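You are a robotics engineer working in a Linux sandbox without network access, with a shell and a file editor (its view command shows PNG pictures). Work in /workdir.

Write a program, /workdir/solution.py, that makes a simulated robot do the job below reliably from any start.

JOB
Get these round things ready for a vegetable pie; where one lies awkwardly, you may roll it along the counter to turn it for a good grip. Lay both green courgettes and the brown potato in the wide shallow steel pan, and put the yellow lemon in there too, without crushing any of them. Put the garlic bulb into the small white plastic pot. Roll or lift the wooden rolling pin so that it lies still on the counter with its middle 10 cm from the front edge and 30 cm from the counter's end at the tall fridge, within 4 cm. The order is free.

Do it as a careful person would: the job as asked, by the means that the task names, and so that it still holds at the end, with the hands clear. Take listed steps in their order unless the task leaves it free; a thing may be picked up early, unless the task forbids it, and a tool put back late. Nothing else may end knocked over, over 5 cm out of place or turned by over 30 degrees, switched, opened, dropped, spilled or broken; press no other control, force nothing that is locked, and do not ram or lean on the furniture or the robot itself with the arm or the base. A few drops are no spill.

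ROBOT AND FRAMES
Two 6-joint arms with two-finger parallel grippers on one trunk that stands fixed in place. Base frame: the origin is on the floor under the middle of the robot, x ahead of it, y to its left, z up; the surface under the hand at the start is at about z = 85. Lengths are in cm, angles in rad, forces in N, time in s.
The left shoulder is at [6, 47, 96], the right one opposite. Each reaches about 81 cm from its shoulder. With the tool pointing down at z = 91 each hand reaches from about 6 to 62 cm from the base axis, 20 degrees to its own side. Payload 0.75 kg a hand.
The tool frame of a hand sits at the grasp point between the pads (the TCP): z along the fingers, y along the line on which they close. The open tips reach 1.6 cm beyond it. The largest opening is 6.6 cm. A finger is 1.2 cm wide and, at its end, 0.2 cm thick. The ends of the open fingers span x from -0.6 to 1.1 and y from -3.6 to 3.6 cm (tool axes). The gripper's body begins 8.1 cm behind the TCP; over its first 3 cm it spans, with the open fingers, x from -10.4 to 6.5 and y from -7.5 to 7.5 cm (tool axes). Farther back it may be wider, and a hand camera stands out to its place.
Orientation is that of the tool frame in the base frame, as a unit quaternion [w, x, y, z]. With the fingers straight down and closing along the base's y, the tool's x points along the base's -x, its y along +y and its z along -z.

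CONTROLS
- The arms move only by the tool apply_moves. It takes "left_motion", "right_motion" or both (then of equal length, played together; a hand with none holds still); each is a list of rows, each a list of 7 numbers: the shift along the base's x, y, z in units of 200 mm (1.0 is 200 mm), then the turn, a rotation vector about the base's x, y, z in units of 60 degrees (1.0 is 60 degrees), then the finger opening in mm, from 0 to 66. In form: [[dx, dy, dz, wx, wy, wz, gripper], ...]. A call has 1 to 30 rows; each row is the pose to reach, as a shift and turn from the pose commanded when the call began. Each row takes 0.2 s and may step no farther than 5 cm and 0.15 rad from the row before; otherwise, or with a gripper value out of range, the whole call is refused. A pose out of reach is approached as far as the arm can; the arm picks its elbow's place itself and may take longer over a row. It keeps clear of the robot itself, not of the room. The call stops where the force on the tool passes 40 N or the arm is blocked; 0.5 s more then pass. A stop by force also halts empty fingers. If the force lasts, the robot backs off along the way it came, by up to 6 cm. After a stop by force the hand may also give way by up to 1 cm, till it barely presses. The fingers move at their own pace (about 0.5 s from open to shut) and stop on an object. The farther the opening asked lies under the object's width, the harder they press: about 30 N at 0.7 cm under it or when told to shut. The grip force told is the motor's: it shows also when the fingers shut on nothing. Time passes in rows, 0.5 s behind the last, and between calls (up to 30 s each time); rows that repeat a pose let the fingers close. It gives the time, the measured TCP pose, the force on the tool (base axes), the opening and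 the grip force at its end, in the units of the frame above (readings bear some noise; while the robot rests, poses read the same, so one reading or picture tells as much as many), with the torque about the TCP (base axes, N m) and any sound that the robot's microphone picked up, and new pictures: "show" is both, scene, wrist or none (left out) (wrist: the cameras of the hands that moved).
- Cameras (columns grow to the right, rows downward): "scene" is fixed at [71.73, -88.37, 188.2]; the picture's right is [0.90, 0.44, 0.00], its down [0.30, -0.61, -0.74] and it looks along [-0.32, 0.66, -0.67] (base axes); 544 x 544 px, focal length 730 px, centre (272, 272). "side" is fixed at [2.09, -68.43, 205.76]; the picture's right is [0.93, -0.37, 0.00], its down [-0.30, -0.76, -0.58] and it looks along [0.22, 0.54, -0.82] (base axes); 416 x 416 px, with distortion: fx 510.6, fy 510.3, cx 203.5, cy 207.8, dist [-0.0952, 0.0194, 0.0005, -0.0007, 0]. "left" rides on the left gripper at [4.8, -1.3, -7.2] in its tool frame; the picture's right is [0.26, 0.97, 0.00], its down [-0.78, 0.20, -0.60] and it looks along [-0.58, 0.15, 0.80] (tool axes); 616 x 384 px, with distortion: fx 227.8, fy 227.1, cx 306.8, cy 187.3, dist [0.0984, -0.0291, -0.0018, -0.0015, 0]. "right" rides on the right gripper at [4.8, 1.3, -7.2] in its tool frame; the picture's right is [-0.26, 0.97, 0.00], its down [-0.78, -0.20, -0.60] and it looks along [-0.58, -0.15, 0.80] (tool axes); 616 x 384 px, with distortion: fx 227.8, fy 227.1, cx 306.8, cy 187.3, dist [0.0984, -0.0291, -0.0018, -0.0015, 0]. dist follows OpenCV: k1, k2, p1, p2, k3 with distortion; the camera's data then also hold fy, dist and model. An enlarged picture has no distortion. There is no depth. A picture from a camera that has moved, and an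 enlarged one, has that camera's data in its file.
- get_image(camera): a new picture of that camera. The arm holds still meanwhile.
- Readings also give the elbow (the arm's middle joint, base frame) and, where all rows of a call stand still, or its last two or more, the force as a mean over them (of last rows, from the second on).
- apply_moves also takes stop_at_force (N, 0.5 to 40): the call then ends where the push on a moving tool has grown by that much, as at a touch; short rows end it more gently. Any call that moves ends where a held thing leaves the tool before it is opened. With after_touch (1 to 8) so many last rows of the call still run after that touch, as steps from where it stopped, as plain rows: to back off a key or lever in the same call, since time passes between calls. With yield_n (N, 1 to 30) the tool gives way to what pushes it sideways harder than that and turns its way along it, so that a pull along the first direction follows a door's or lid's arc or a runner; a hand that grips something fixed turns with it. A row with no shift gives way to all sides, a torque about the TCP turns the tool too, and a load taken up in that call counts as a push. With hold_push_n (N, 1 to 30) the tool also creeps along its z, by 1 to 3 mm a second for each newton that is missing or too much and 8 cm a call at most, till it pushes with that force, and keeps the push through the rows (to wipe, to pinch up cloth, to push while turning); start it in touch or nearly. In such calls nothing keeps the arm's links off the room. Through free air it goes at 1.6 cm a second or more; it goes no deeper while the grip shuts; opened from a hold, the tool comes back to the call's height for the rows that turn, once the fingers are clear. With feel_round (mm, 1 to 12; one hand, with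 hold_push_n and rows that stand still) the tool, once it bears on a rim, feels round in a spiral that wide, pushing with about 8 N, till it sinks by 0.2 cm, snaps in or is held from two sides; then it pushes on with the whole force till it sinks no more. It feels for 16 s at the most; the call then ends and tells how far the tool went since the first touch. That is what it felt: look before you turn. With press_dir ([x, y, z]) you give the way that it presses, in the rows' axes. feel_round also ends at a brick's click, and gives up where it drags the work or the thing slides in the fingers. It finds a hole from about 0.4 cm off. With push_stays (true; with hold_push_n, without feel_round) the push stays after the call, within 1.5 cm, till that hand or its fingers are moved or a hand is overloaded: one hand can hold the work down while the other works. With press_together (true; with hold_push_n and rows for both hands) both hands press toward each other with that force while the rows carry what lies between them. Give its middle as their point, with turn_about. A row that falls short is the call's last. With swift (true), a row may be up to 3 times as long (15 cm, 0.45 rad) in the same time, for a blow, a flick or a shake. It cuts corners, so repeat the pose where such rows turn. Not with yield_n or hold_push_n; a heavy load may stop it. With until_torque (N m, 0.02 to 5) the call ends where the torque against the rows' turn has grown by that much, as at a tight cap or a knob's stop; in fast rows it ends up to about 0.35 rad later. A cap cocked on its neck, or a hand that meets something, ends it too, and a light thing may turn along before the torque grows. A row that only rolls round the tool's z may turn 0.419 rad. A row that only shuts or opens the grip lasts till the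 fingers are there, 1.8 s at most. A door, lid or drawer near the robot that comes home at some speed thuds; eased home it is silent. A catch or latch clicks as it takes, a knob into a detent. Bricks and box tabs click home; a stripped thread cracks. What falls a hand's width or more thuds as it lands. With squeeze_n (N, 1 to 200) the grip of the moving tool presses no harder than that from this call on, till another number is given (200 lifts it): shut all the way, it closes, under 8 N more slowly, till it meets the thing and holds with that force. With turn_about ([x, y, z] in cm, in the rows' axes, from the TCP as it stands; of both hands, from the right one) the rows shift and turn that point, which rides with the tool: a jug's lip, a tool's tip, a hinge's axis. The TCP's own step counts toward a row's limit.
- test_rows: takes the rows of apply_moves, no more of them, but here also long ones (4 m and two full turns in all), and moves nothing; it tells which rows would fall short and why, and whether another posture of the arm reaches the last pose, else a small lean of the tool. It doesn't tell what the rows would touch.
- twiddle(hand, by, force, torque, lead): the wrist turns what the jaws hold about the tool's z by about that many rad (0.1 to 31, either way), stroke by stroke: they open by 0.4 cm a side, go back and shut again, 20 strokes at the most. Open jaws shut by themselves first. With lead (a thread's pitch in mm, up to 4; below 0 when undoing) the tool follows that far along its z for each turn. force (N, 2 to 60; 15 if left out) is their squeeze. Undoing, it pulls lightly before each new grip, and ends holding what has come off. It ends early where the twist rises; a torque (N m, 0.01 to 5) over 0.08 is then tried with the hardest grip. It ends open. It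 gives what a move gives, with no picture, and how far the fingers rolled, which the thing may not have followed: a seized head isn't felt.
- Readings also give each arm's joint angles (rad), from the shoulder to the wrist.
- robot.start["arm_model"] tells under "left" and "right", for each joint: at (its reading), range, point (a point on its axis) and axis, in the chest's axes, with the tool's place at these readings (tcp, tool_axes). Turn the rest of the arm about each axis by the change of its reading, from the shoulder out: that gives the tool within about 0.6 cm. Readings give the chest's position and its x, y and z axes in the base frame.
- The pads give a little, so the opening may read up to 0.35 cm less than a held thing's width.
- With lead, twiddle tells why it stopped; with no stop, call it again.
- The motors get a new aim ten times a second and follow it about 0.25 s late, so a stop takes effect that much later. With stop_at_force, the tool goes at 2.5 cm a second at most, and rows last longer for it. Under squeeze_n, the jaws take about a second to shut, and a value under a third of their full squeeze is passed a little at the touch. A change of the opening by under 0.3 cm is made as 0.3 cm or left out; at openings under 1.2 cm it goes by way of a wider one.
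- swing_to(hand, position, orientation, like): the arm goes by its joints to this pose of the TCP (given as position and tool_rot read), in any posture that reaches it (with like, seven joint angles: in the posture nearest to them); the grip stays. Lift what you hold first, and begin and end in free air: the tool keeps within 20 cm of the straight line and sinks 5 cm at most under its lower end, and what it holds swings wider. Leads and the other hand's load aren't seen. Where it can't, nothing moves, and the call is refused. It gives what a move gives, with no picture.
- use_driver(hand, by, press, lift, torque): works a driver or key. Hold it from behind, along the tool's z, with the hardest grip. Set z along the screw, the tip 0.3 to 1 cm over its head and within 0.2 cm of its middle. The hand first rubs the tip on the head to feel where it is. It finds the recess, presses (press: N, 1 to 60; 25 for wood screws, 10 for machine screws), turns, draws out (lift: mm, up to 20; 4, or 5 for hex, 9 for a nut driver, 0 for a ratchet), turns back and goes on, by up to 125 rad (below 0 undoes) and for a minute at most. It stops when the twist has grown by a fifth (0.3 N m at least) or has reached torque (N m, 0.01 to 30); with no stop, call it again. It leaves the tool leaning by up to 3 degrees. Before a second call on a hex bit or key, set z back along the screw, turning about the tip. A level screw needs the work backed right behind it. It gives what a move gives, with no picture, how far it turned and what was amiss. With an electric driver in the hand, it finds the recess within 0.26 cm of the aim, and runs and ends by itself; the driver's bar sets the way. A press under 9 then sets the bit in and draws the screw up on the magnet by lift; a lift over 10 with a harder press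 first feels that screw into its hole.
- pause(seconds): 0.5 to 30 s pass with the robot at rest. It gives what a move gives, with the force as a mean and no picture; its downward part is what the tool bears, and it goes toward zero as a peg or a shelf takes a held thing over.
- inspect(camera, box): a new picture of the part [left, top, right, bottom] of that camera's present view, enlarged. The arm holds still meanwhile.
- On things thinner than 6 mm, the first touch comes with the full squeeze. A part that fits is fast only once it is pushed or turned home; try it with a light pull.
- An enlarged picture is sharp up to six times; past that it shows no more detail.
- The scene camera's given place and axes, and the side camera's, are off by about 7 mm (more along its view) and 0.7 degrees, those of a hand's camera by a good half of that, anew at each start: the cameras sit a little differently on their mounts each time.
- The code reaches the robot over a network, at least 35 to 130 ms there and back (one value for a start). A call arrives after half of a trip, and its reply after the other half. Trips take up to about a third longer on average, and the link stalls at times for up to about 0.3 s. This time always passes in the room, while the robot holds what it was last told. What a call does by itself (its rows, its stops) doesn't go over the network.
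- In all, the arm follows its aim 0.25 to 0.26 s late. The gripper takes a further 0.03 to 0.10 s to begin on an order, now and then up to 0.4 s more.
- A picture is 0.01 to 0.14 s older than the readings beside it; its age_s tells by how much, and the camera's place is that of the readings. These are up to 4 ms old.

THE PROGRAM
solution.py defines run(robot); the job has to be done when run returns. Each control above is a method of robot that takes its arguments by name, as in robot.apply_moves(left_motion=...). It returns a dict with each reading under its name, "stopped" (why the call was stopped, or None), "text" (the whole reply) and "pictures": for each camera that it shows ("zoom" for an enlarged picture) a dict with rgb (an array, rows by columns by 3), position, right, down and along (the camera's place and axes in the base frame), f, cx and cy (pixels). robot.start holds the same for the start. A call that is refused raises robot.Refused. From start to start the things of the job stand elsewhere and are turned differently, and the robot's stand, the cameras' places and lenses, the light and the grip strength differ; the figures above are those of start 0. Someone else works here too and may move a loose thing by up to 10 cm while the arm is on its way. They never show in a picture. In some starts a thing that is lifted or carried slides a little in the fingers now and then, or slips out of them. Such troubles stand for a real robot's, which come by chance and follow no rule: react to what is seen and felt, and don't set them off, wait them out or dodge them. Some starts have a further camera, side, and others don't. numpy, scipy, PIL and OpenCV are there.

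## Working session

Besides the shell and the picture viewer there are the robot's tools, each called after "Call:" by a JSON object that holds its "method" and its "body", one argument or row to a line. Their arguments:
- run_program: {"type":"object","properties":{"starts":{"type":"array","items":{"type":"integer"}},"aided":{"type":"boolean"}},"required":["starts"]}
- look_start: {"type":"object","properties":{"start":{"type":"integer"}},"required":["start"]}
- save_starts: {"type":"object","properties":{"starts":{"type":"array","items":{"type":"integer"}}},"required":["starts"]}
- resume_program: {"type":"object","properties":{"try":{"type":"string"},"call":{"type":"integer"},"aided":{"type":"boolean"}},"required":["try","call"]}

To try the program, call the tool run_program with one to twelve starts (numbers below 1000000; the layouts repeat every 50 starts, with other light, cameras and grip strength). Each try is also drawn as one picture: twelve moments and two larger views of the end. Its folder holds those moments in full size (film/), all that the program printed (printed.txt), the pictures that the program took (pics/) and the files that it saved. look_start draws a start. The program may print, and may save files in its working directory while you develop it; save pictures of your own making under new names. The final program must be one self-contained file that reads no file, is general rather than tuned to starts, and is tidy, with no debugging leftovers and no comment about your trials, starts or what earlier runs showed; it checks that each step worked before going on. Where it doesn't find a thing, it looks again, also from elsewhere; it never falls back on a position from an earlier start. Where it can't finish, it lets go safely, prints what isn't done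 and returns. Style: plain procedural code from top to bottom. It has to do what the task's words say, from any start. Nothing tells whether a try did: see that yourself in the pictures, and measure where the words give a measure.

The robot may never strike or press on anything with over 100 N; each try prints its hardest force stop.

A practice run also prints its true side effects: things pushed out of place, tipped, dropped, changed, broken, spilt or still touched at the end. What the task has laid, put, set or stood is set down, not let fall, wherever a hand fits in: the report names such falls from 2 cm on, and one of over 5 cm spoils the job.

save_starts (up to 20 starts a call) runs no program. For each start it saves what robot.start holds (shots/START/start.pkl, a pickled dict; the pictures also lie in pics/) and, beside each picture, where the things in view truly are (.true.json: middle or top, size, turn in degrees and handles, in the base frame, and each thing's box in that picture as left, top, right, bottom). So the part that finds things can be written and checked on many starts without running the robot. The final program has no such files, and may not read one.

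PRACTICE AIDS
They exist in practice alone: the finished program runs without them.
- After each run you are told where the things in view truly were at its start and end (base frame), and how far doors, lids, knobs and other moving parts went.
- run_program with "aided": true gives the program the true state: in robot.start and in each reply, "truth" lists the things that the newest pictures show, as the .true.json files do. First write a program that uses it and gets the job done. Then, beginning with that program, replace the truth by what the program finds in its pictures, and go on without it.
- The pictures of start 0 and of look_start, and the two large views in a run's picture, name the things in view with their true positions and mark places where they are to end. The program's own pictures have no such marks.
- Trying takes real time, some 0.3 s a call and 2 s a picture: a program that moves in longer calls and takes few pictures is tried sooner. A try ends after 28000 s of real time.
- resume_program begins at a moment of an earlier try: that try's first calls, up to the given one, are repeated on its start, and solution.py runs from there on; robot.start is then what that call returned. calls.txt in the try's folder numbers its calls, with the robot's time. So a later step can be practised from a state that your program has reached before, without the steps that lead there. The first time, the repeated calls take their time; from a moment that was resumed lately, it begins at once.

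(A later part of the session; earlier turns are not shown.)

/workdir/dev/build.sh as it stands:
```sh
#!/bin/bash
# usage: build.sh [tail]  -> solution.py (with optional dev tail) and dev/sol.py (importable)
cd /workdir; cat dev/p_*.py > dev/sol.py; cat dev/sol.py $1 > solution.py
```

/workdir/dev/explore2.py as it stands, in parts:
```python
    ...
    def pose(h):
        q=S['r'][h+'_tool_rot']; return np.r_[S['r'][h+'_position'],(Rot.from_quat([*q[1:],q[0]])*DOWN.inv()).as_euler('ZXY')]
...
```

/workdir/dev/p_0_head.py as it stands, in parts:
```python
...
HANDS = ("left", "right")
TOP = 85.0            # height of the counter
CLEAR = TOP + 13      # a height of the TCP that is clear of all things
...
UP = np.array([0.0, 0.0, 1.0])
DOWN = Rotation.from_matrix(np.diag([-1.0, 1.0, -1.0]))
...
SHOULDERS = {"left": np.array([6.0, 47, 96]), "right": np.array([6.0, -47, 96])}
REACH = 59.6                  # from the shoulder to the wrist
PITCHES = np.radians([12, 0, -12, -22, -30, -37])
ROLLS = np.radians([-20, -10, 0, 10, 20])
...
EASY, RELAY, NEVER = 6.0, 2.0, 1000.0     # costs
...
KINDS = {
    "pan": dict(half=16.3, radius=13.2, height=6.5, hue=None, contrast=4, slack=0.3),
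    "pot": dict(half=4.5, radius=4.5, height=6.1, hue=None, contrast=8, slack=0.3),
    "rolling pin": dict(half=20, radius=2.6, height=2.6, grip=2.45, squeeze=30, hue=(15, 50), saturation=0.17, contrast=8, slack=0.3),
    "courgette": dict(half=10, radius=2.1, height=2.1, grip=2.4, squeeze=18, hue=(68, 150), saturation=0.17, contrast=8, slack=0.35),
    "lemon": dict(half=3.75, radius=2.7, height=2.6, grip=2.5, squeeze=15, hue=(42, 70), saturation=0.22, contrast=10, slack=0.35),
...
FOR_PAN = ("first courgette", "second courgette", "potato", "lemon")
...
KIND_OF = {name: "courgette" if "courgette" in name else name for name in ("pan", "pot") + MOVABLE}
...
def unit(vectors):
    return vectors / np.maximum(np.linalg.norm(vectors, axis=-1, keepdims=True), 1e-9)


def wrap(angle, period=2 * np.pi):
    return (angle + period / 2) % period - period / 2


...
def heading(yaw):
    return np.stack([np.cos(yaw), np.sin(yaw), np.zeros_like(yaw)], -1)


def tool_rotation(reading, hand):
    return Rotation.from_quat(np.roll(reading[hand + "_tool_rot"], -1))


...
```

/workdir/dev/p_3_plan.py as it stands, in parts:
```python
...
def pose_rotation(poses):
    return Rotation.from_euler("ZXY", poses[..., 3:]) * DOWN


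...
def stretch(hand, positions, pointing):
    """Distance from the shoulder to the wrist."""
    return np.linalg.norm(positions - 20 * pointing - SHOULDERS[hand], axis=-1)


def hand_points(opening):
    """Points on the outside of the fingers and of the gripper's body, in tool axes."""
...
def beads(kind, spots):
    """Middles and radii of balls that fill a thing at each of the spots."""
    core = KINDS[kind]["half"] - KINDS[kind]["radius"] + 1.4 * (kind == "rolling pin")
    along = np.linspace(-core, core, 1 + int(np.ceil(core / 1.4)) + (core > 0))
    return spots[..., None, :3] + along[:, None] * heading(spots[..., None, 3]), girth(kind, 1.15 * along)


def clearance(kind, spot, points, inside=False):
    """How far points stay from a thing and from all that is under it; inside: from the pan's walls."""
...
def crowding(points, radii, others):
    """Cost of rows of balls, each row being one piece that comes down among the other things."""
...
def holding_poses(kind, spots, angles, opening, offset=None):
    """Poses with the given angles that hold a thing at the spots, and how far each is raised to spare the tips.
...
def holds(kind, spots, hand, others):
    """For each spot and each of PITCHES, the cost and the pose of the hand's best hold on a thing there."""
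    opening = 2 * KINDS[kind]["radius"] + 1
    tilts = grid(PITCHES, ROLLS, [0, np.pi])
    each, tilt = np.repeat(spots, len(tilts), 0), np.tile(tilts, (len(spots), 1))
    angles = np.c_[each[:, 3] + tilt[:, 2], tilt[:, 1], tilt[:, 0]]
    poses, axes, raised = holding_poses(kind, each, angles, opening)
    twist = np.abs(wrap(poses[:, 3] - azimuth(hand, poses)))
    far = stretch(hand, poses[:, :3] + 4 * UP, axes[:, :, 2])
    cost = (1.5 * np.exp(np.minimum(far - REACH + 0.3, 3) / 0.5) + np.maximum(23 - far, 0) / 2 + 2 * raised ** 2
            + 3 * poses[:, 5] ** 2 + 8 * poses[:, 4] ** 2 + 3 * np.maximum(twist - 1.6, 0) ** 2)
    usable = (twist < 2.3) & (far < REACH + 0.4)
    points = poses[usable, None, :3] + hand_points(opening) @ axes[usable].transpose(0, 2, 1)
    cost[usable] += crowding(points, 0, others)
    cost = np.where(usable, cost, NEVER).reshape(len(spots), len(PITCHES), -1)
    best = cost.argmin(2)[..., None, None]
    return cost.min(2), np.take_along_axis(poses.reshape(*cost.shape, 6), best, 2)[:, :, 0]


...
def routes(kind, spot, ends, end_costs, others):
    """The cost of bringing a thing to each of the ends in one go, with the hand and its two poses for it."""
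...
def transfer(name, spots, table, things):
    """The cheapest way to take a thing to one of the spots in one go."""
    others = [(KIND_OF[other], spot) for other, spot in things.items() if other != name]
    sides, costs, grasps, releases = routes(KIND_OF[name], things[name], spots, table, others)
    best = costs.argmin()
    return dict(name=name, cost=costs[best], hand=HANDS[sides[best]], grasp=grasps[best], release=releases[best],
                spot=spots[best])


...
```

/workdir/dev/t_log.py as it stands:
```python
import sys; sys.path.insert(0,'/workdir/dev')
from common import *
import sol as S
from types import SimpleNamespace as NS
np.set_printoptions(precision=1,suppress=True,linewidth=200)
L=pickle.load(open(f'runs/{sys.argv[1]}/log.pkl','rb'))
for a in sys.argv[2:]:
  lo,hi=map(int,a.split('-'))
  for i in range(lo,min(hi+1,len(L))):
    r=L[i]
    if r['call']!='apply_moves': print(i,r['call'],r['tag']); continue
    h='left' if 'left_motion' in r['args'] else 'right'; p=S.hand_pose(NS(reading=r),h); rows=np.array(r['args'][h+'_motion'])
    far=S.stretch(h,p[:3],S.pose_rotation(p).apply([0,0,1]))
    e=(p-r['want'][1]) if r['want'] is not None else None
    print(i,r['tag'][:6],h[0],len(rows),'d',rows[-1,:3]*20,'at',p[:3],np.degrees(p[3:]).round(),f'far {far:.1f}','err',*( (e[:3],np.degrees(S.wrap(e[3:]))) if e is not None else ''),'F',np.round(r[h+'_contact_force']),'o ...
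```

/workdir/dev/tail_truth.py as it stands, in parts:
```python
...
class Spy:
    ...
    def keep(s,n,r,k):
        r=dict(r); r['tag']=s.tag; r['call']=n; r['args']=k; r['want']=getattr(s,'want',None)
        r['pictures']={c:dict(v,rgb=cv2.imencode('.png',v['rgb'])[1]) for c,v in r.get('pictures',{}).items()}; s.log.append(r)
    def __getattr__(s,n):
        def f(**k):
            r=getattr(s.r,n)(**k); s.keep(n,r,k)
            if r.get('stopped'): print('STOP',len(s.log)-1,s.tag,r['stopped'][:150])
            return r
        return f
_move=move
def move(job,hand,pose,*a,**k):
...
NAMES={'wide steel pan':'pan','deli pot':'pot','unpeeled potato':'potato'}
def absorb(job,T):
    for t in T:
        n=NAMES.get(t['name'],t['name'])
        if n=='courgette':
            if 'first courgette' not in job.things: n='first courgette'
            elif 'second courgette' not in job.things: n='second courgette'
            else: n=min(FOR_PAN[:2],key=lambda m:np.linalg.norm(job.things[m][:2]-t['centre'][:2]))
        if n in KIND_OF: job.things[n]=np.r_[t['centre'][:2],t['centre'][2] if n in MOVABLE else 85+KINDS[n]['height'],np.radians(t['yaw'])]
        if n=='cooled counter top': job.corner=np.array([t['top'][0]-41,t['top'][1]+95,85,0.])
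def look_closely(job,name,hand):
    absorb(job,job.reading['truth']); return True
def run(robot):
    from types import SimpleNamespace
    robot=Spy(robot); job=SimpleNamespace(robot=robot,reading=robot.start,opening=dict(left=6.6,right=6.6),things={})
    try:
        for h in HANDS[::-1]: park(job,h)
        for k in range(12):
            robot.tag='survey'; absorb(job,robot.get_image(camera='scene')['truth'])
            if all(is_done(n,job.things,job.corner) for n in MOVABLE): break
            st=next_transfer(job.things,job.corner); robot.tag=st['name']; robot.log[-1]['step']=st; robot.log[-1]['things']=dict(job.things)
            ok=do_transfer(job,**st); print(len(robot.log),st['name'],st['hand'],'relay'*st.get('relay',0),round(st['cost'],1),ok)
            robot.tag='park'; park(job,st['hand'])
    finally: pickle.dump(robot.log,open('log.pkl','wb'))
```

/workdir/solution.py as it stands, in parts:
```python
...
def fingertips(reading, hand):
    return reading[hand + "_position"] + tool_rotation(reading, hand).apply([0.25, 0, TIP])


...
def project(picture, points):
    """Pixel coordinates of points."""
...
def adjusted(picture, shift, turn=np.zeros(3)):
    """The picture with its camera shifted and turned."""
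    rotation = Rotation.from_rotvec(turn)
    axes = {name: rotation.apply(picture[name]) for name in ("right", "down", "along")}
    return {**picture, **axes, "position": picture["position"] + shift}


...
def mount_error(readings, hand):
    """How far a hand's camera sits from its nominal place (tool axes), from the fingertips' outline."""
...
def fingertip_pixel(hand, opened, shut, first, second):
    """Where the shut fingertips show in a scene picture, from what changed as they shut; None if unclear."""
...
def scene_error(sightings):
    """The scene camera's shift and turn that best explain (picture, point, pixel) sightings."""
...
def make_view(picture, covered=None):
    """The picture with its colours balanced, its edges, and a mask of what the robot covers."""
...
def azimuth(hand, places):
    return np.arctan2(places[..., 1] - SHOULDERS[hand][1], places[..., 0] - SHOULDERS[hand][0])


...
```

```bash
cd /workdir
cat > dev/p_4_move.py <<'E'


# ---------------------------------------------------------------- moving the arms

def hand_pose(job, hand):
    return np.r_[job.reading[hand + "_position"], (tool_rotation(job.reading, hand) * DOWN.inv()).as_euler("ZXY")]


def wrist_of(hand, pose):
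    """From the shoulder to the wrist."""
    return pose[:3] + pose_rotation(pose).apply([0, 0, -WRIST]) - SHOULDERS[hand]


def within(hand, pose, reach):
    """The pose, drawn in level toward the shoulder till the wrist is no farther from it than reach."""
    wrist = wrist_of(hand, pose)
    excess = np.linalg.norm(wrist[:2]) - np.sqrt(reach ** 2 - wrist[2] ** 2)
    return np.r_[pose[:2] - unit(wrist[:2]) * max(excess, 0), pose[2:]]


def lifted(hand, pose, rise):
    """The pose straight above, or on an arc about the shoulder where the arm is nearly straight."""
    reach = max(np.linalg.norm(wrist_of(hand, pose)), EASY_REACH - 0.5) + 0.05 * rise
    return within(hand, pose + [0, 0, rise, 0, 0, 0], min(reach, ARM - 0.7))


def backed_off(hand, pose, distance):
    back = np.r_[pose[:3] + pose_rotation(pose).apply([0, 0, -distance]), pose[3:]]
    return within(hand, back, max(np.linalg.norm(wrist_of(hand, pose)), EASY_REACH))


def arm_angles(hand, pose):
    """The upper arm's rise and the elbow's bend."""
    wrist = wrist_of(hand, pose)
    bend = 2 * np.arccos(min(np.linalg.norm(wrist) / ARM, 1))
    return np.arcsin(unit(wrist)[2]) + bend / 2, bend


def arch(hand, pose):
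    """Two poses by which to get out to a pose at which the arm is nearly straight, or none if it is not.

    Going straight out or in there, the friction of shoulder and elbow adds up to a reading that stops the arm;
    over this arch the two joints turn against each other."""
    wrist = wrist_of(hand, pose)
    if np.linalg.norm(wrist) < EASY_REACH + 0.3:
        return []
    foot = within(hand, pose, EASY_REACH)
    rise, bend = arm_angles(hand, foot)[0] + 0.025, arm_angles(hand, pose)[1] - 0.05
    top = ARM * np.cos(bend / 2) * (np.cos(rise - bend / 2) * unit(wrist * [1, 1, 0]) + np.sin(rise - bend / 2) * UP)
    return [foot, np.r_[pose[:3] + top - wrist, pose[3:]]]


def swing(hand, start, end, step):
    """Poses after start up to end that swing about the shoulder, start and stop softly, and lie a row apart."""
    ends = np.array([start, end], float)
    wrists = np.array([wrist_of(hand, pose) for pose in ends])
    bearing = np.arctan2(wrists[:, 1], wrists[:, 0])
    polar = np.c_[bearing, np.linalg.norm(wrists[:, :2], axis=1), wrists[:, 2], wrap(ends[:, 3] - bearing), ends[:, 4:]]
    for count in range(2, 200):
        speeds = np.minimum(np.minimum(np.arange(1, count + 1), np.arange(count, 0, -1)), 3)
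        rows = polar[0] + (polar[1] - polar[0]) * np.r_[0, np.cumsum(speeds)][:, None] / speeds.sum()
        poses = np.c_[SHOULDERS[hand] + rows[:, 1:2] * heading(rows[:, 0]) + rows[:, 2:3] * UP,
                      rows[:, 0] + rows[:, 3], rows[:, 4:]]
        turns = pose_rotation(poses)
        poses[:, :3] += turns.apply([0, 0, WRIST])
        if (np.linalg.norm(np.diff(poses[:, :3], axis=0), axis=1).max() < step
                and (turns[1:] * turns[:-1].inv()).magnitude().max() < min(0.05 * step, 0.14)):
            break
    return poses[1:]


def play(job, hand, waypoints, step, show="none"):
    """Commands a hand through the waypoints. False if it was stopped."""
    starts = [job.aim[hand]] + waypoints
    poses = np.vstack([swing(hand, start, end, step) for start, end in zip(starts, waypoints)])
    for first in range(0, len(poses), 22):
        part, aim = poses[first:first + 22], job.aim[hand]
        turns = (pose_rotation(part) * pose_rotation(aim).inv()).as_rotvec()
        rows = np.c_[(part[:, :3] - aim[:3]) / 20, turns / np.radians(60), np.full(len(part), 10 * job.opening[hand])]
        job.reading = job.robot.apply_moves(**{hand + "_motion": rows.tolist()},
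                                            show=show if first + 22 >= len(poses) else "none")
        job.aim[hand] = hand_pose(job, hand) if job.reading["stopped"] else part[-1]
        if job.reading["stopped"]:
            return False
    return True


def travel(job, hand, pose, step=4.0, show="none"):
    """Moves a hand through free air to a pose, with further tries if it is stopped."""
    for slower in (1, 0.6, 0.4):
        if play(job, hand, arch(hand, job.aim[hand])[::-1] + arch(hand, pose) + [pose], slower * step, show):
            return True
        if job.opening[hand] == 0 and job.reading[hand + "_opening"] < 2:
            break
    return False


def creep(job, hand, pose, step=1.0, show="none"):
    """Moves a hand a short way to a pose, making up for how far it now lies off its command."""
    miss = pose - hand_pose(job, hand)
    return play(job, hand, [within(hand, job.aim[hand] + np.r_[miss[:3], wrap(miss[3:])], ARM - 0.3)], step, show)


def rise_to(job, hand, height, show="none"):
    """Takes a hand up to a height, unless it is there already."""
    for _ in range(3):
        aim = job.aim[hand]
        if aim[2] > height - 0.5 or play(job, hand, [lifted(hand, aim, height - aim[2])], 1.5, show):
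            return True
    return False


def set_fingers(job, hand, opening, **options):
    job.opening[hand] = float(np.clip(opening, 0, WIDEST))
    rows = [[0] * 6 + [10 * job.opening[hand]]] * 3
    job.reading = job.robot.apply_moves(**{hand + "_motion": rows}, show="none", **options)


def park(job, hand):
    """Takes an empty hand up and back to where it hides nothing from the scene camera."""
    side = np.sign(SHOULDERS[hand][1])
    rise_to(job, hand, CLEAR)
    job.opening[hand] = WIDEST
    travel(job, hand, np.array([7, 26 * side, 112, -side * np.pi / 2, 0, 0]))
E
cat > dev/p_6_act.py <<'E'


# ---------------------------------------------------------------- taking and setting down

def is_holding(job, hand, kind):
    return job.opening[hand] == 0 and job.reading[hand + "_opening"] > 2 * KINDS[kind]["radius"] - 1.5


def pose_on(kind, spot, like, opening, offset=None):
    """The pose that holds a thing at the spot, with the tilt of a planned pose."""
    angles = like[3:] + [0 if kind == "garlic" else wrap(spot[3] - like[3], np.pi), 0, 0]
    return holding_poses(kind, spot[None], angles[None], opening, offset)[0][0]


def take(job, name, hand, grasp):
    """Comes down on a thing, checking by the hand's camera where it is, and grips it. True if it is held."""
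    kind, others = KIND_OF[name], others_than(name, job.things)
    for opening in np.linspace(WIDEST, min(2 * KINDS[kind]["radius"] + 1, WIDEST), 4):
        if crowding(grasp[:3] + pose_rotation(grasp).apply(hand_points(opening))[None], 0, others)[0] < 0.5:
            break
    if not (travel(job, hand, backed_off(hand, grasp, 13), show="wrist") and look_closely(job, name, hand)):
        return False
    job.opening[hand] = opening
    grasp = pose_on(kind, job.things[name], grasp, opening)
    if not (creep(job, hand, backed_off(hand, grasp, 4.5), 2, "wrist") and look_closely(job, name, hand)):
        return False
    grasp = pose_on(kind, job.things[name], grasp, opening)
    for distance in (3, 1.2, 0):
        if not creep(job, hand, backed_off(hand, grasp, distance)):
            return False
    set_fingers(job, hand, 0, squeeze_n=KINDS[kind]["squeeze"])
    return is_holding(job, hand, kind)


def carrying_height(job, name, hand, end, offset):
    """The least of a few heights at which the hand and what it holds pass over all else on the way to end."""
    start = hand_pose(job, hand)
    for height in (TOP + 8, TOP + 11, CLEAR, CLEAR + 2):
        poses = swing(hand, lifted(hand, start, height - start[2]), lifted(hand, end, height - end[2]), 2)
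        axes = pose_rotation(poses).as_matrix()
        middles, radii = beads(KIND_OF[name], np.c_[poses[:, :3] + axes @ offset, poses[:, 3]])
        fingers = poses[:, None, :3] + hand_points(6) @ axes.transpose(0, 2, 1)
        points, radii = np.hstack([middles, fingers]), np.r_[radii, np.zeros(fingers.shape[1])]
        if all((clearance(kind, spot, points) - radii).min() > 4 for kind, spot in others_than(name, job.things)):
            break
    return height


def carry(job, name, hand, end, offset):
    """Lifts the held thing and brings it over a pose. False if it is lost or the arm is stopped."""
    kind, height = KIND_OF[name], carrying_height(job, name, hand, end, offset)
    return (rise_to(job, hand, height + 1) and is_holding(job, hand, kind)
            and travel(job, hand, lifted(hand, end, height - end[2]), 2.5, "wrist") and is_holding(job, hand, kind))


def lower(job, hand, pose):
    """Comes down to a pose in short steps till it is there or meets something. True if it got nearly there."""
    lagged = False
    for rise in (7, 4.5, 2.7, 1.2, 0):
        if hand_pose(job, hand)[2] > pose[2] + rise + 0.2:
            stopped = not creep(job, hand, lifted(hand, pose, rise))
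            lags = stopped or hand_pose(job, hand)[2] > pose[2] + rise + 0.9
            if lags and lagged:
                break
            lagged = lags
    return hand_pose(job, hand)[2] < pose[2] + 2


def let_go(job, hand, gap):
    set_fingers(job, hand, job.reading[hand + "_opening"] + gap)
    rise_to(job, hand, hand_pose(job, hand)[2] + 8, "wrist")


def do_transfer(job, name, hand, grasp, release, spot, **_):
    """Takes a thing to a spot; where that fails with the thing in hand, it is put back. True if it got there."""
    kind = KIND_OF[name]
    if not take(job, name, hand, grasp):
        set_fingers(job, hand, job.opening[hand] or 2 * KINDS[kind]["radius"] + 1)
        return False
    grasp = hand_pose(job, hand)
    offset = pose_rotation(grasp).inv().apply(job.things[name][:3] - grasp[:3]) * [1, 0, 1]
    into_pot = np.array_equal(spot, job.things["pot"])
    if not into_pot:
        release = pose_on(kind, spot, release, job.reading[hand + "_opening"] + 1, offset)
    if carry(job, name, hand, release, offset) and lower(job, hand, release) and is_holding(job, hand, kind):
        let_go(job, hand, 0.5 if into_pot else 1.0)
        job.things[name] = spot.copy()
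        return True
    if is_holding(job, hand, kind):
        if not carry(job, name, hand, grasp, offset):
            grasp = np.r_[hand_pose(job, hand)[:2], grasp[2], hand_pose(job, hand)[3:]]
        lower(job, hand, grasp)
        let_go(job, hand, 1.0)
    return False
E
python3 - <<'E'
s=open('/workdir/dev/p_0_head.py').read()
s=s.replace('''REACH = 59.6                  # from the shoulder to the wrist
''','''WRIST, ARM = 20.0, 60.58      # from the TCP back to the wrist; from the shoulder to the wrist of the straight arm
EASY_REACH, REACH = 56.5, 59.2
WIDEST = 6.6                  # opening of the fingers
''')
open('/workdir/dev/p_0_head.py','w').write(s)
s=open('/workdir/dev/p_3_plan.py').read()
s=s.replace('''    return np.linalg.norm(positions - 20 * pointing - SHOULDERS[hand], axis=-1)
''','''    return np.linalg.norm(positions - WRIST * pointing - SHOULDERS[hand], axis=-1)


def strain(far):
    """Cost of having the wrist so far from the shoulder."""
    return np.where(far < REACH, 2.5 * np.exp(np.minimum(far - REACH, 0) / 1.1) + np.maximum(23 - far, 0) / 2, NEVER)


def others_than(name, things):
    return [(KIND_OF[other], spot) for other, spot in things.items() if other != name]
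''')
s=s.replace('''    far = stretch(hand, poses[:, :3] + 4 * UP, axes[:, :, 2])
    cost = (1.5 * np.exp(np.minimum(far - REACH + 0.3, 3) / 0.5) + np.maximum(23 - far, 0) / 2 + 2 * raised ** 2
            + 3 * poses[:, 5] ** 2 + 8 * poses[:, 4] ** 2 + 3 * np.maximum(twist - 1.6, 0) ** 2)
    usable = (twist < 2.3) & (far < REACH + 0.4)
''','''    cost = (strain(stretch(hand, poses[:, :3], axes[:, :, 2])) + 2 * raised ** 2
            + 3 * poses[:, 5] ** 2 + 8 * poses[:, 4] ** 2 + 3 * np.maximum(twist - 1.6, 0) ** 2)
    usable = (twist < 2.3) & (cost < NEVER)
''')
s=s.replace('''        far = stretch(hand, poses[:, :3] + 4 * UP, axes[:, :, 2])
        costs = np.where(far < REACH + 0.4, 1.5 * np.exp(np.minimum(far - REACH + 0.3, 3) / 0.5) + 5 * pitches ** 2, NEVER)
''','''        costs = strain(stretch(hand, poses[:, :3], axes[:, :, 2])) + 5 * pitches ** 2
''')
s=s.replace('''    others = [(KIND_OF[other], spot) for other, spot in things.items() if other != name]
    sides, costs, grasps, releases = routes(KIND_OF[name], things[name], spots, table, others)''','''    sides, costs, grasps, releases = routes(KIND_OF[name], things[name], spots, table, others_than(name, things))''')
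s=s.replace('''        others = [(KIND_OF[other], spot) for other, spot in things.items() if other != name]
''','''        others = others_than(name, things)
''')
open('/workdir/dev/p_3_plan.py','w').write(s)
s=open('/workdir/dev/tail_truth.py').read()
a=s.index('_move=move'); b=s.index('NAMES=')
s=s[:a]+'''def _wanting(f):
    def g(job,hand,pose,*a,**k):
        job.robot.want=(hand,np.array(pose,float)); r=f(job,hand,pose,*a,**k); job.robot.want=None; return r
    return g
creep,travel=_wanting(creep),_wanting(travel)
'''+s[b:]
s=s.replace('''def absorb(job,T):
    for t in T:
''','''def absorb(job,T):
    C=[t for t in T if t['name']=='courgette']
    if len(C)==2 and 'second courgette' in job.things:
        d=lambda a,b:sum(np.linalg.norm(job.things[m][:2]-t['centre'][:2]) for m,t in zip(FOR_PAN,(a,b)))
        if d(*C)>d(*C[::-1]): C=C[::-1]
    if len(C)==2: T=[t for t in T if t['name']!='courgette']+[dict(t,name=m) for m,t in zip(FOR_PAN,C)]
    for t in T:
''')
s=s.replace("things={})\n","things={}); job.aim={h:hand_pose(job,h) for h in HANDS}\n").replace("r['stopped'][:150]","r['stopped'][:70]")
open('/workdir/dev/tail_truth.py','w').write(s)
E
dev/build.sh dev/tail_truth.py; python3 -c "import solution"
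```

```text
(no output)
```

Call:
{"method": "run_program", "body": {
  "starts": [0,1,2,9],
  "aided": true
}}

```text
start 0: the program ran to its end; ended at 313 s after 136 calls; force stops 0; side effects: none; picture: runs/008_start0/film.png
truly, at the start (base frame, cm): courgette middle [46.2, -14.9, 87.1], turned -159.0 degrees; wide steel pan middle [52.5, 8.1, 88.2], turned -174.0 degrees; courgette middle [43.0, 31.4, 87.1], turned 0.0 degrees; unpeeled potato middle [35.8, 41.1, 87.4], turned 18.0 degrees; garlic middle [29.1, 48.8, 87.1], turned -93.0 degrees; deli pot middle [59.4, 30.6, 88.1], turned -86.0 degrees; lemon middle [37.2, -31.2, 87.6], turned -159.0 degrees; rolling pin middle [23.6, 5.0, 87.6], turned 86.0 degrees; cooled counter top top [61.0, -40.0, 85.0], turned -90.0 degrees; burger bun middle [68.7, 40.6, 87.1]
truly, at the end (base frame, cm): courgette middle [56.5, 8.5, 87.5], turned -51.0 degrees; wide steel pan middle [52.5, 8.1, 88.2], turned -174.0 degrees; courgette middle [48.8, 7.1, 87.1], turned -73.0 degrees; unpeeled potato middle [43.1, 10.9, 87.8], turned -26.0 degrees; garlic middle [59.1, 30.8, 87.4], turned -180.0 degrees; deli pot middle [58.7, 30.7, 88.1], turned -86.0 degrees; lemon middle [45.4, 2.2, 88.0], turned -104.0 degrees; rolling pin middle [29.4, 24.9, 87.5], turned 94.0 degrees; cooled counter top top [61.0, -40.0, 85.0], turned -90.0 degrees
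truly, parts that move: top cold drawer slides from 0 (shut) to 460 (open) mm: 0 at the start, 0 to 0 on the way, 0 at the end
20 potato left  0.1 True
39 garlic left  0.2 True
57 lemon right  1.5 True
76 second courgette left  2.4 True
94 rolling pin left  0.0 True
114 first courgette right relay 3.7 True
133 first courgette left  1.7 True

start 1: the program ran to its end; ended at 366 s after 152 calls; force stops 0; side effects: none; picture: runs/008_start1/film.png
truly, at the start (base frame, cm): courgette middle [55.0, -40.1, 87.1], turned 2.0 degrees; wide steel pan middle [60.9, -12.0, 88.2], turned 100.0 degrees; courgette middle [46.0, 10.8, 87.1], turned -178.0 degrees; unpeeled potato middle [29.1, 27.2, 87.4], turned -76.0 degrees; garlic middle [46.5, 31.7, 87.1], turned 51.0 degrees; deli pot middle [67.0, 17.7, 88.1], turned -19.0 degrees; lemon middle [30.5, -34.3, 87.6], turned -76.0 degrees; rolling pin middle [31.1, -7.7, 87.6], turned 89.0 degrees; cooled counter top top [66.0, -45.0, 85.0], turned -90.0 degrees
truly, at the end (base frame, cm): courgette middle [61.3, -12.0, 87.5], turned 25.0 degrees; wide steel pan middle [60.9, -12.0, 88.2], turned 100.0 degrees; courgette middle [59.9, -4.0, 87.5], turned 26.0 degrees; unpeeled potato middle [65.4, -17.8, 87.8], turned 44.0 degrees; garlic middle [66.2, 17.3, 87.4], turned 35.0 degrees; deli pot middle [65.6, 17.7, 88.1], turned -17.0 degrees; lemon middle [57.4, -22.7, 87.9], turned 163.0 degrees; rolling pin middle [34.2, 20.5, 87.6], turned 72.0 degrees; cooled counter top top [66.0, -45.0, 85.0], turned -90.0 degrees
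truly, parts that move: middle counter door turns from 0 (shut) to 105 (open) degrees: 0 at the start, 0 to 0 on the way, 0 at the end; top cold drawer slides from 0 (shut) to 460 (open) mm: 0 at the start, 0 to 0 on the way, 0 at the end
19 lemon right  0.6 True
37 first courgette right  1.9 True
56 garlic left  2.9 True
74 rolling pin left  1.5 True
92 second courgette left relay 5.5 True
111 second courgette right  3.4 True
130 potato left relay 5.5 True
149 potato right  2.3 True

start 2: the program ran to its end; ended at 267 s after 117 calls; force stops 0; side effects: none; picture: runs/008_start2/film.png
truly, at the start (base frame, cm): courgette middle [43.1, -43.9, 87.1], turned -95.0 degrees; wide steel pan middle [55.0, -8.3, 88.2], turned -9.0 degrees; courgette middle [42.4, 16.1, 87.1], turned -174.0 degrees; unpeeled potato middle [26.3, 14.6, 87.4], turned 22.0 degrees; garlic middle [46.4, 32.6, 87.1], turned -85.0 degrees; deli pot middle [62.0, 25.2, 88.1], turned -47.0 degrees; lemon middle [32.2, -39.8, 87.6], turned -13.0 degrees; rolling pin middle [27.7, -13.6, 87.6], turned 93.0 degrees; cooled counter top top [61.0, -40.0, 85.0], turned -90.0 degrees
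truly, at the end (base frame, cm): courgette middle [61.5, -11.8, 87.5], turned -129.0 degrees; wide steel pan middle [55.0, -8.3, 88.2], turned -10.0 degrees; courgette middle [50.3, -5.5, 87.5], turned 125.0 degrees; unpeeled potato middle [57.9, -4.6, 87.8], turned 45.0 degrees; garlic middle [62.5, 24.8, 87.4], turned -166.0 degrees; deli pot middle [61.3, 25.3, 88.1], turned -49.0 degrees; lemon middle [45.9, -13.4, 87.9], turned 82.0 degrees; rolling pin middle [30.1, 25.0, 87.5], turned 88.0 degrees; cooled counter top top [61.0, -40.0, 85.0], turned -90.0 degrees
truly, parts that move: top cold drawer slides from 0 (shut) to 460 (open) mm: 0 at the start, 0 to 0 on the way, 0 at the end
19 lemon right  0.1 True
37 garlic left  0.7 True
56 first courgette right  2.6 True
76 potato right  3.5 True
96 second courgette left  3.9 True
115 rolling pin left  1.8 True

start 9: the program ran to its end; ended at 390 s after 171 calls; force stops 0; side effects: none; picture: runs/008_start9/film.png
truly, at the start (base frame, cm): courgette middle [52.8, -30.9, 87.1], turned -100.0 degrees; wide steel pan middle [60.7, -4.2, 88.2], turned 1.0 degrees; courgette middle [40.5, 18.9, 87.1], turned -178.0 degrees; unpeeled potato middle [33.7, 28.5, 87.4], turned 103.0 degrees; garlic middle [42.0, 28.2, 87.1], turned -131.0 degrees; deli pot middle [60.9, 38.3, 88.1], turned -96.0 degrees; lemon middle [29.4, -45.1, 87.6], turned -167.0 degrees; rolling pin middle [30.8, -7.7, 87.6], turned -76.0 degrees; cooled counter top top [66.0, -45.0, 85.0], turned -90.0 degrees
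truly, at the end (base frame, cm): courgette middle [62.6, -8.1, 87.5], turned -149.0 degrees; wide steel pan middle [60.1, -4.1, 88.2], turned 1.0 degrees; courgette middle [58.6, -1.8, 87.1], turned 18.0 degrees; unpeeled potato middle [52.3, 1.8, 87.8], turned 102.0 degrees; garlic middle [61.2, 38.1, 87.4], turned -149.0 degrees; deli pot middle [60.3, 38.6, 88.1], turned -97.0 degrees; lemon middle [52.1, -9.7, 87.9], turned -133.0 degrees; rolling pin middle [33.1, 21.0, 87.5], turned -101.0 degrees; cooled counter top top [66.0, -45.0, 85.0], turned -90.0 degrees
truly, parts that move: middle counter door turns from 0 (shut) to 105 (open) degrees: 0 at the start, 0 to 0 on the way, 0 at the end
19 garlic left  0.2 True
36 lemon right  1.5 True
55 potato left  3.1 True
75 first courgette right  5.5 True
94 second courgette left relay 10.4 True
113 rolling pin left  6.2 True
131 rolling pin left  6.6 True
149 second courgette left relay 18.8 True
168 second courgette right  8.3 True
```

```bash
cd /workdir && cat > dev/p_5_look.py <<'E'


# ---------------------------------------------------------------- looking

def zoom(job, middle, half):
    """An enlarged scene picture of what lies within half of a point."""
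    scene = job.robot.start["pictures"]["scene"]
    size = np.array(scene["rgb"].shape[1::-1])
    reach = min(half * scene["f"] / ((middle - scene["position"]) @ scene["along"]), size.min() / 2 - 1)
    centre = np.clip(project(scene, middle), reach, size - reach)
    box = np.r_[centre - reach, centre + reach].astype(int).tolist()
    return job.robot.inspect(camera="scene", box=box)["pictures"]["zoom"]


def calibrate(job):
    """Finds how the cameras sit on their mounts, from where they show the fingertips."""
    eye, sightings = job.robot.start["pictures"]["scene"]["position"], []
    for hand in HANDS:
        side, readings, seen = np.sign(SHOULDERS[hand][1]), [job.robot.start], 0
        for x, y in ((44, 22), (36, 8), (34, 28), (50, 32)):
            place = np.array([x, side * y, CLEAR + 2])
            bearing = azimuth(hand, place)
            yaw = bearing + np.clip(wrap(np.arctan2(place[1] - eye[1], x - eye[0]) - bearing), -1.9, 1.9)
            if seen == 2 or not travel(job, hand, np.r_[place, yaw, 0, 0], show="wrist"):
                continue
            readings.append(job.reading)
            first = zoom(job, place, 11)
            set_fingers(job, hand, 0)
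            shut, second = job.reading, zoom(job, place, 11)
            set_fingers(job, hand, WIDEST)
            pixel = fingertip_pixel(hand, readings[-1], shut, first, second)
            if pixel is not None:
                sightings.append((second, fingertips(shut, hand), pixel))
                seen += 1
        job.mount[hand] = mount_error(readings, hand)
        park(job, hand)
    job.scene_error = scene_error(sightings)


def scene_views(job, tiles=()):
    pictures = [job.robot.get_image(camera="scene")["pictures"]["scene"]]
    pictures += [zoom(job, np.array([x, y, TOP + 2]), 27) for x, y in tiles]
    return [make_view(adjusted(picture, *job.scene_error)) for picture in pictures]
E
python3 - <<'E'
s=open('/workdir/dev/p_6_act.py').read()
s=s.replace('''def carry(job, name, hand, end, offset):
    """Lifts the held thing and brings it over a pose. False if it is lost or the arm is stopped."""
    kind, height = KIND_OF[name], carrying_height(job, name, hand, end, offset)
    return (rise_to(job, hand, height + 1) and is_holding(job, hand, kind)
            and travel(job, hand, lifted(hand, end, height - end[2]), 2.5, "wrist") and is_holding(job, hand, kind))
''','''def carry(job, name, hand, end, offset, facing=False):
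    """Lifts the held thing and brings it over a pose, or facing it. False if it is lost or the arm is stopped."""
    kind, height = KIND_OF[name], carrying_height(job, name, hand, end, offset)
    above = backed_off(hand, end, (height - end[2]) / np.cos(end[5])) if facing else lifted(hand, end, height - end[2])
    return (rise_to(job, hand, height + 1) and is_holding(job, hand, kind)
            and travel(job, hand, above, 2.5, "wrist") and is_holding(job, hand, kind))
''')
s=s.replace("if carry(job, name, hand, release, offset) and lower(","if carry(job, name, hand, release, offset, into_pot) and check_place(job) and lower(")
open('/workdir/dev/p_6_act.py','w').write(s)
s=open('/workdir/dev/tail_truth.py').read()
s=s.replace('''def look_closely(job,name,hand):
''','''def check_place(job):
    job.robot.log[-1]['look']='above'; job.robot.get_image(camera='scene'); job.robot.log[-1]['look']='above scene'; return True
def look_closely(job,name,hand):
    job.robot.log[-1]['look']='close'
''')
s=s.replace('''        for k in range(12):
            robot.tag='survey'; absorb(job,robot.get_image(camera='scene')['truth'])
''','''        job.mount={}; robot.tag='cal'; calibrate(job); robot.log[0]['cal']=(job.scene_error,job.mount)
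        robot.tag='search'
        for h,sd in(('left',1),('right',-1)):
            job.opening[h]=0
            for x,y in((30,38),(38,18)): travel(job,h,np.array([x,sd*y,108,azimuth(h,np.array([x,sd*y])),0,.3]),show='wrist')
            park(job,h)
        for k in range(12):
            robot.tag='survey'; scene_views(job,((44,36),(48,0),(42,-34))); absorb(job,robot.log[-4]['truth']); robot.log[-4]['look']='survey'
''')
s=s.replace("; print(len(robot.log),st['name'],st['hand'],'relay'*st.get('relay',0),round(st['cost'],1),ok)","; print(f\"{st['name'][:3]}{'*'*st.get('relay',0)}:{st['hand'][0]}{st['cost']:.1f}\"+('' if ok else f' FAIL@{len(robot.log)}'),end=' ')")
s=s.replace("cv2.imencode('.png',v['rgb'])[1]","cv2.imencode('.jpg',v['rgb'],[cv2.IMWRITE_JPEG_QUALITY,98,cv2.IMWRITE_JPEG_SAMPLING_FACTOR,cv2.IMWRITE_JPEG_SAMPLING_FACTOR_444])[1]")
open('/workdir/dev/tail_truth.py','w').write(s)
E
dev/build.sh dev/tail_truth.py; python3 -c "
import solution,cv2;print(cv2.IMWRITE_JPEG_SAMPLING_FACTOR_444)"; df -h /workdir | tail -1; du -sh runs
```

```text
1118481
/dev/vda        252G  2.0G   80G   3% /
559M	runs
```

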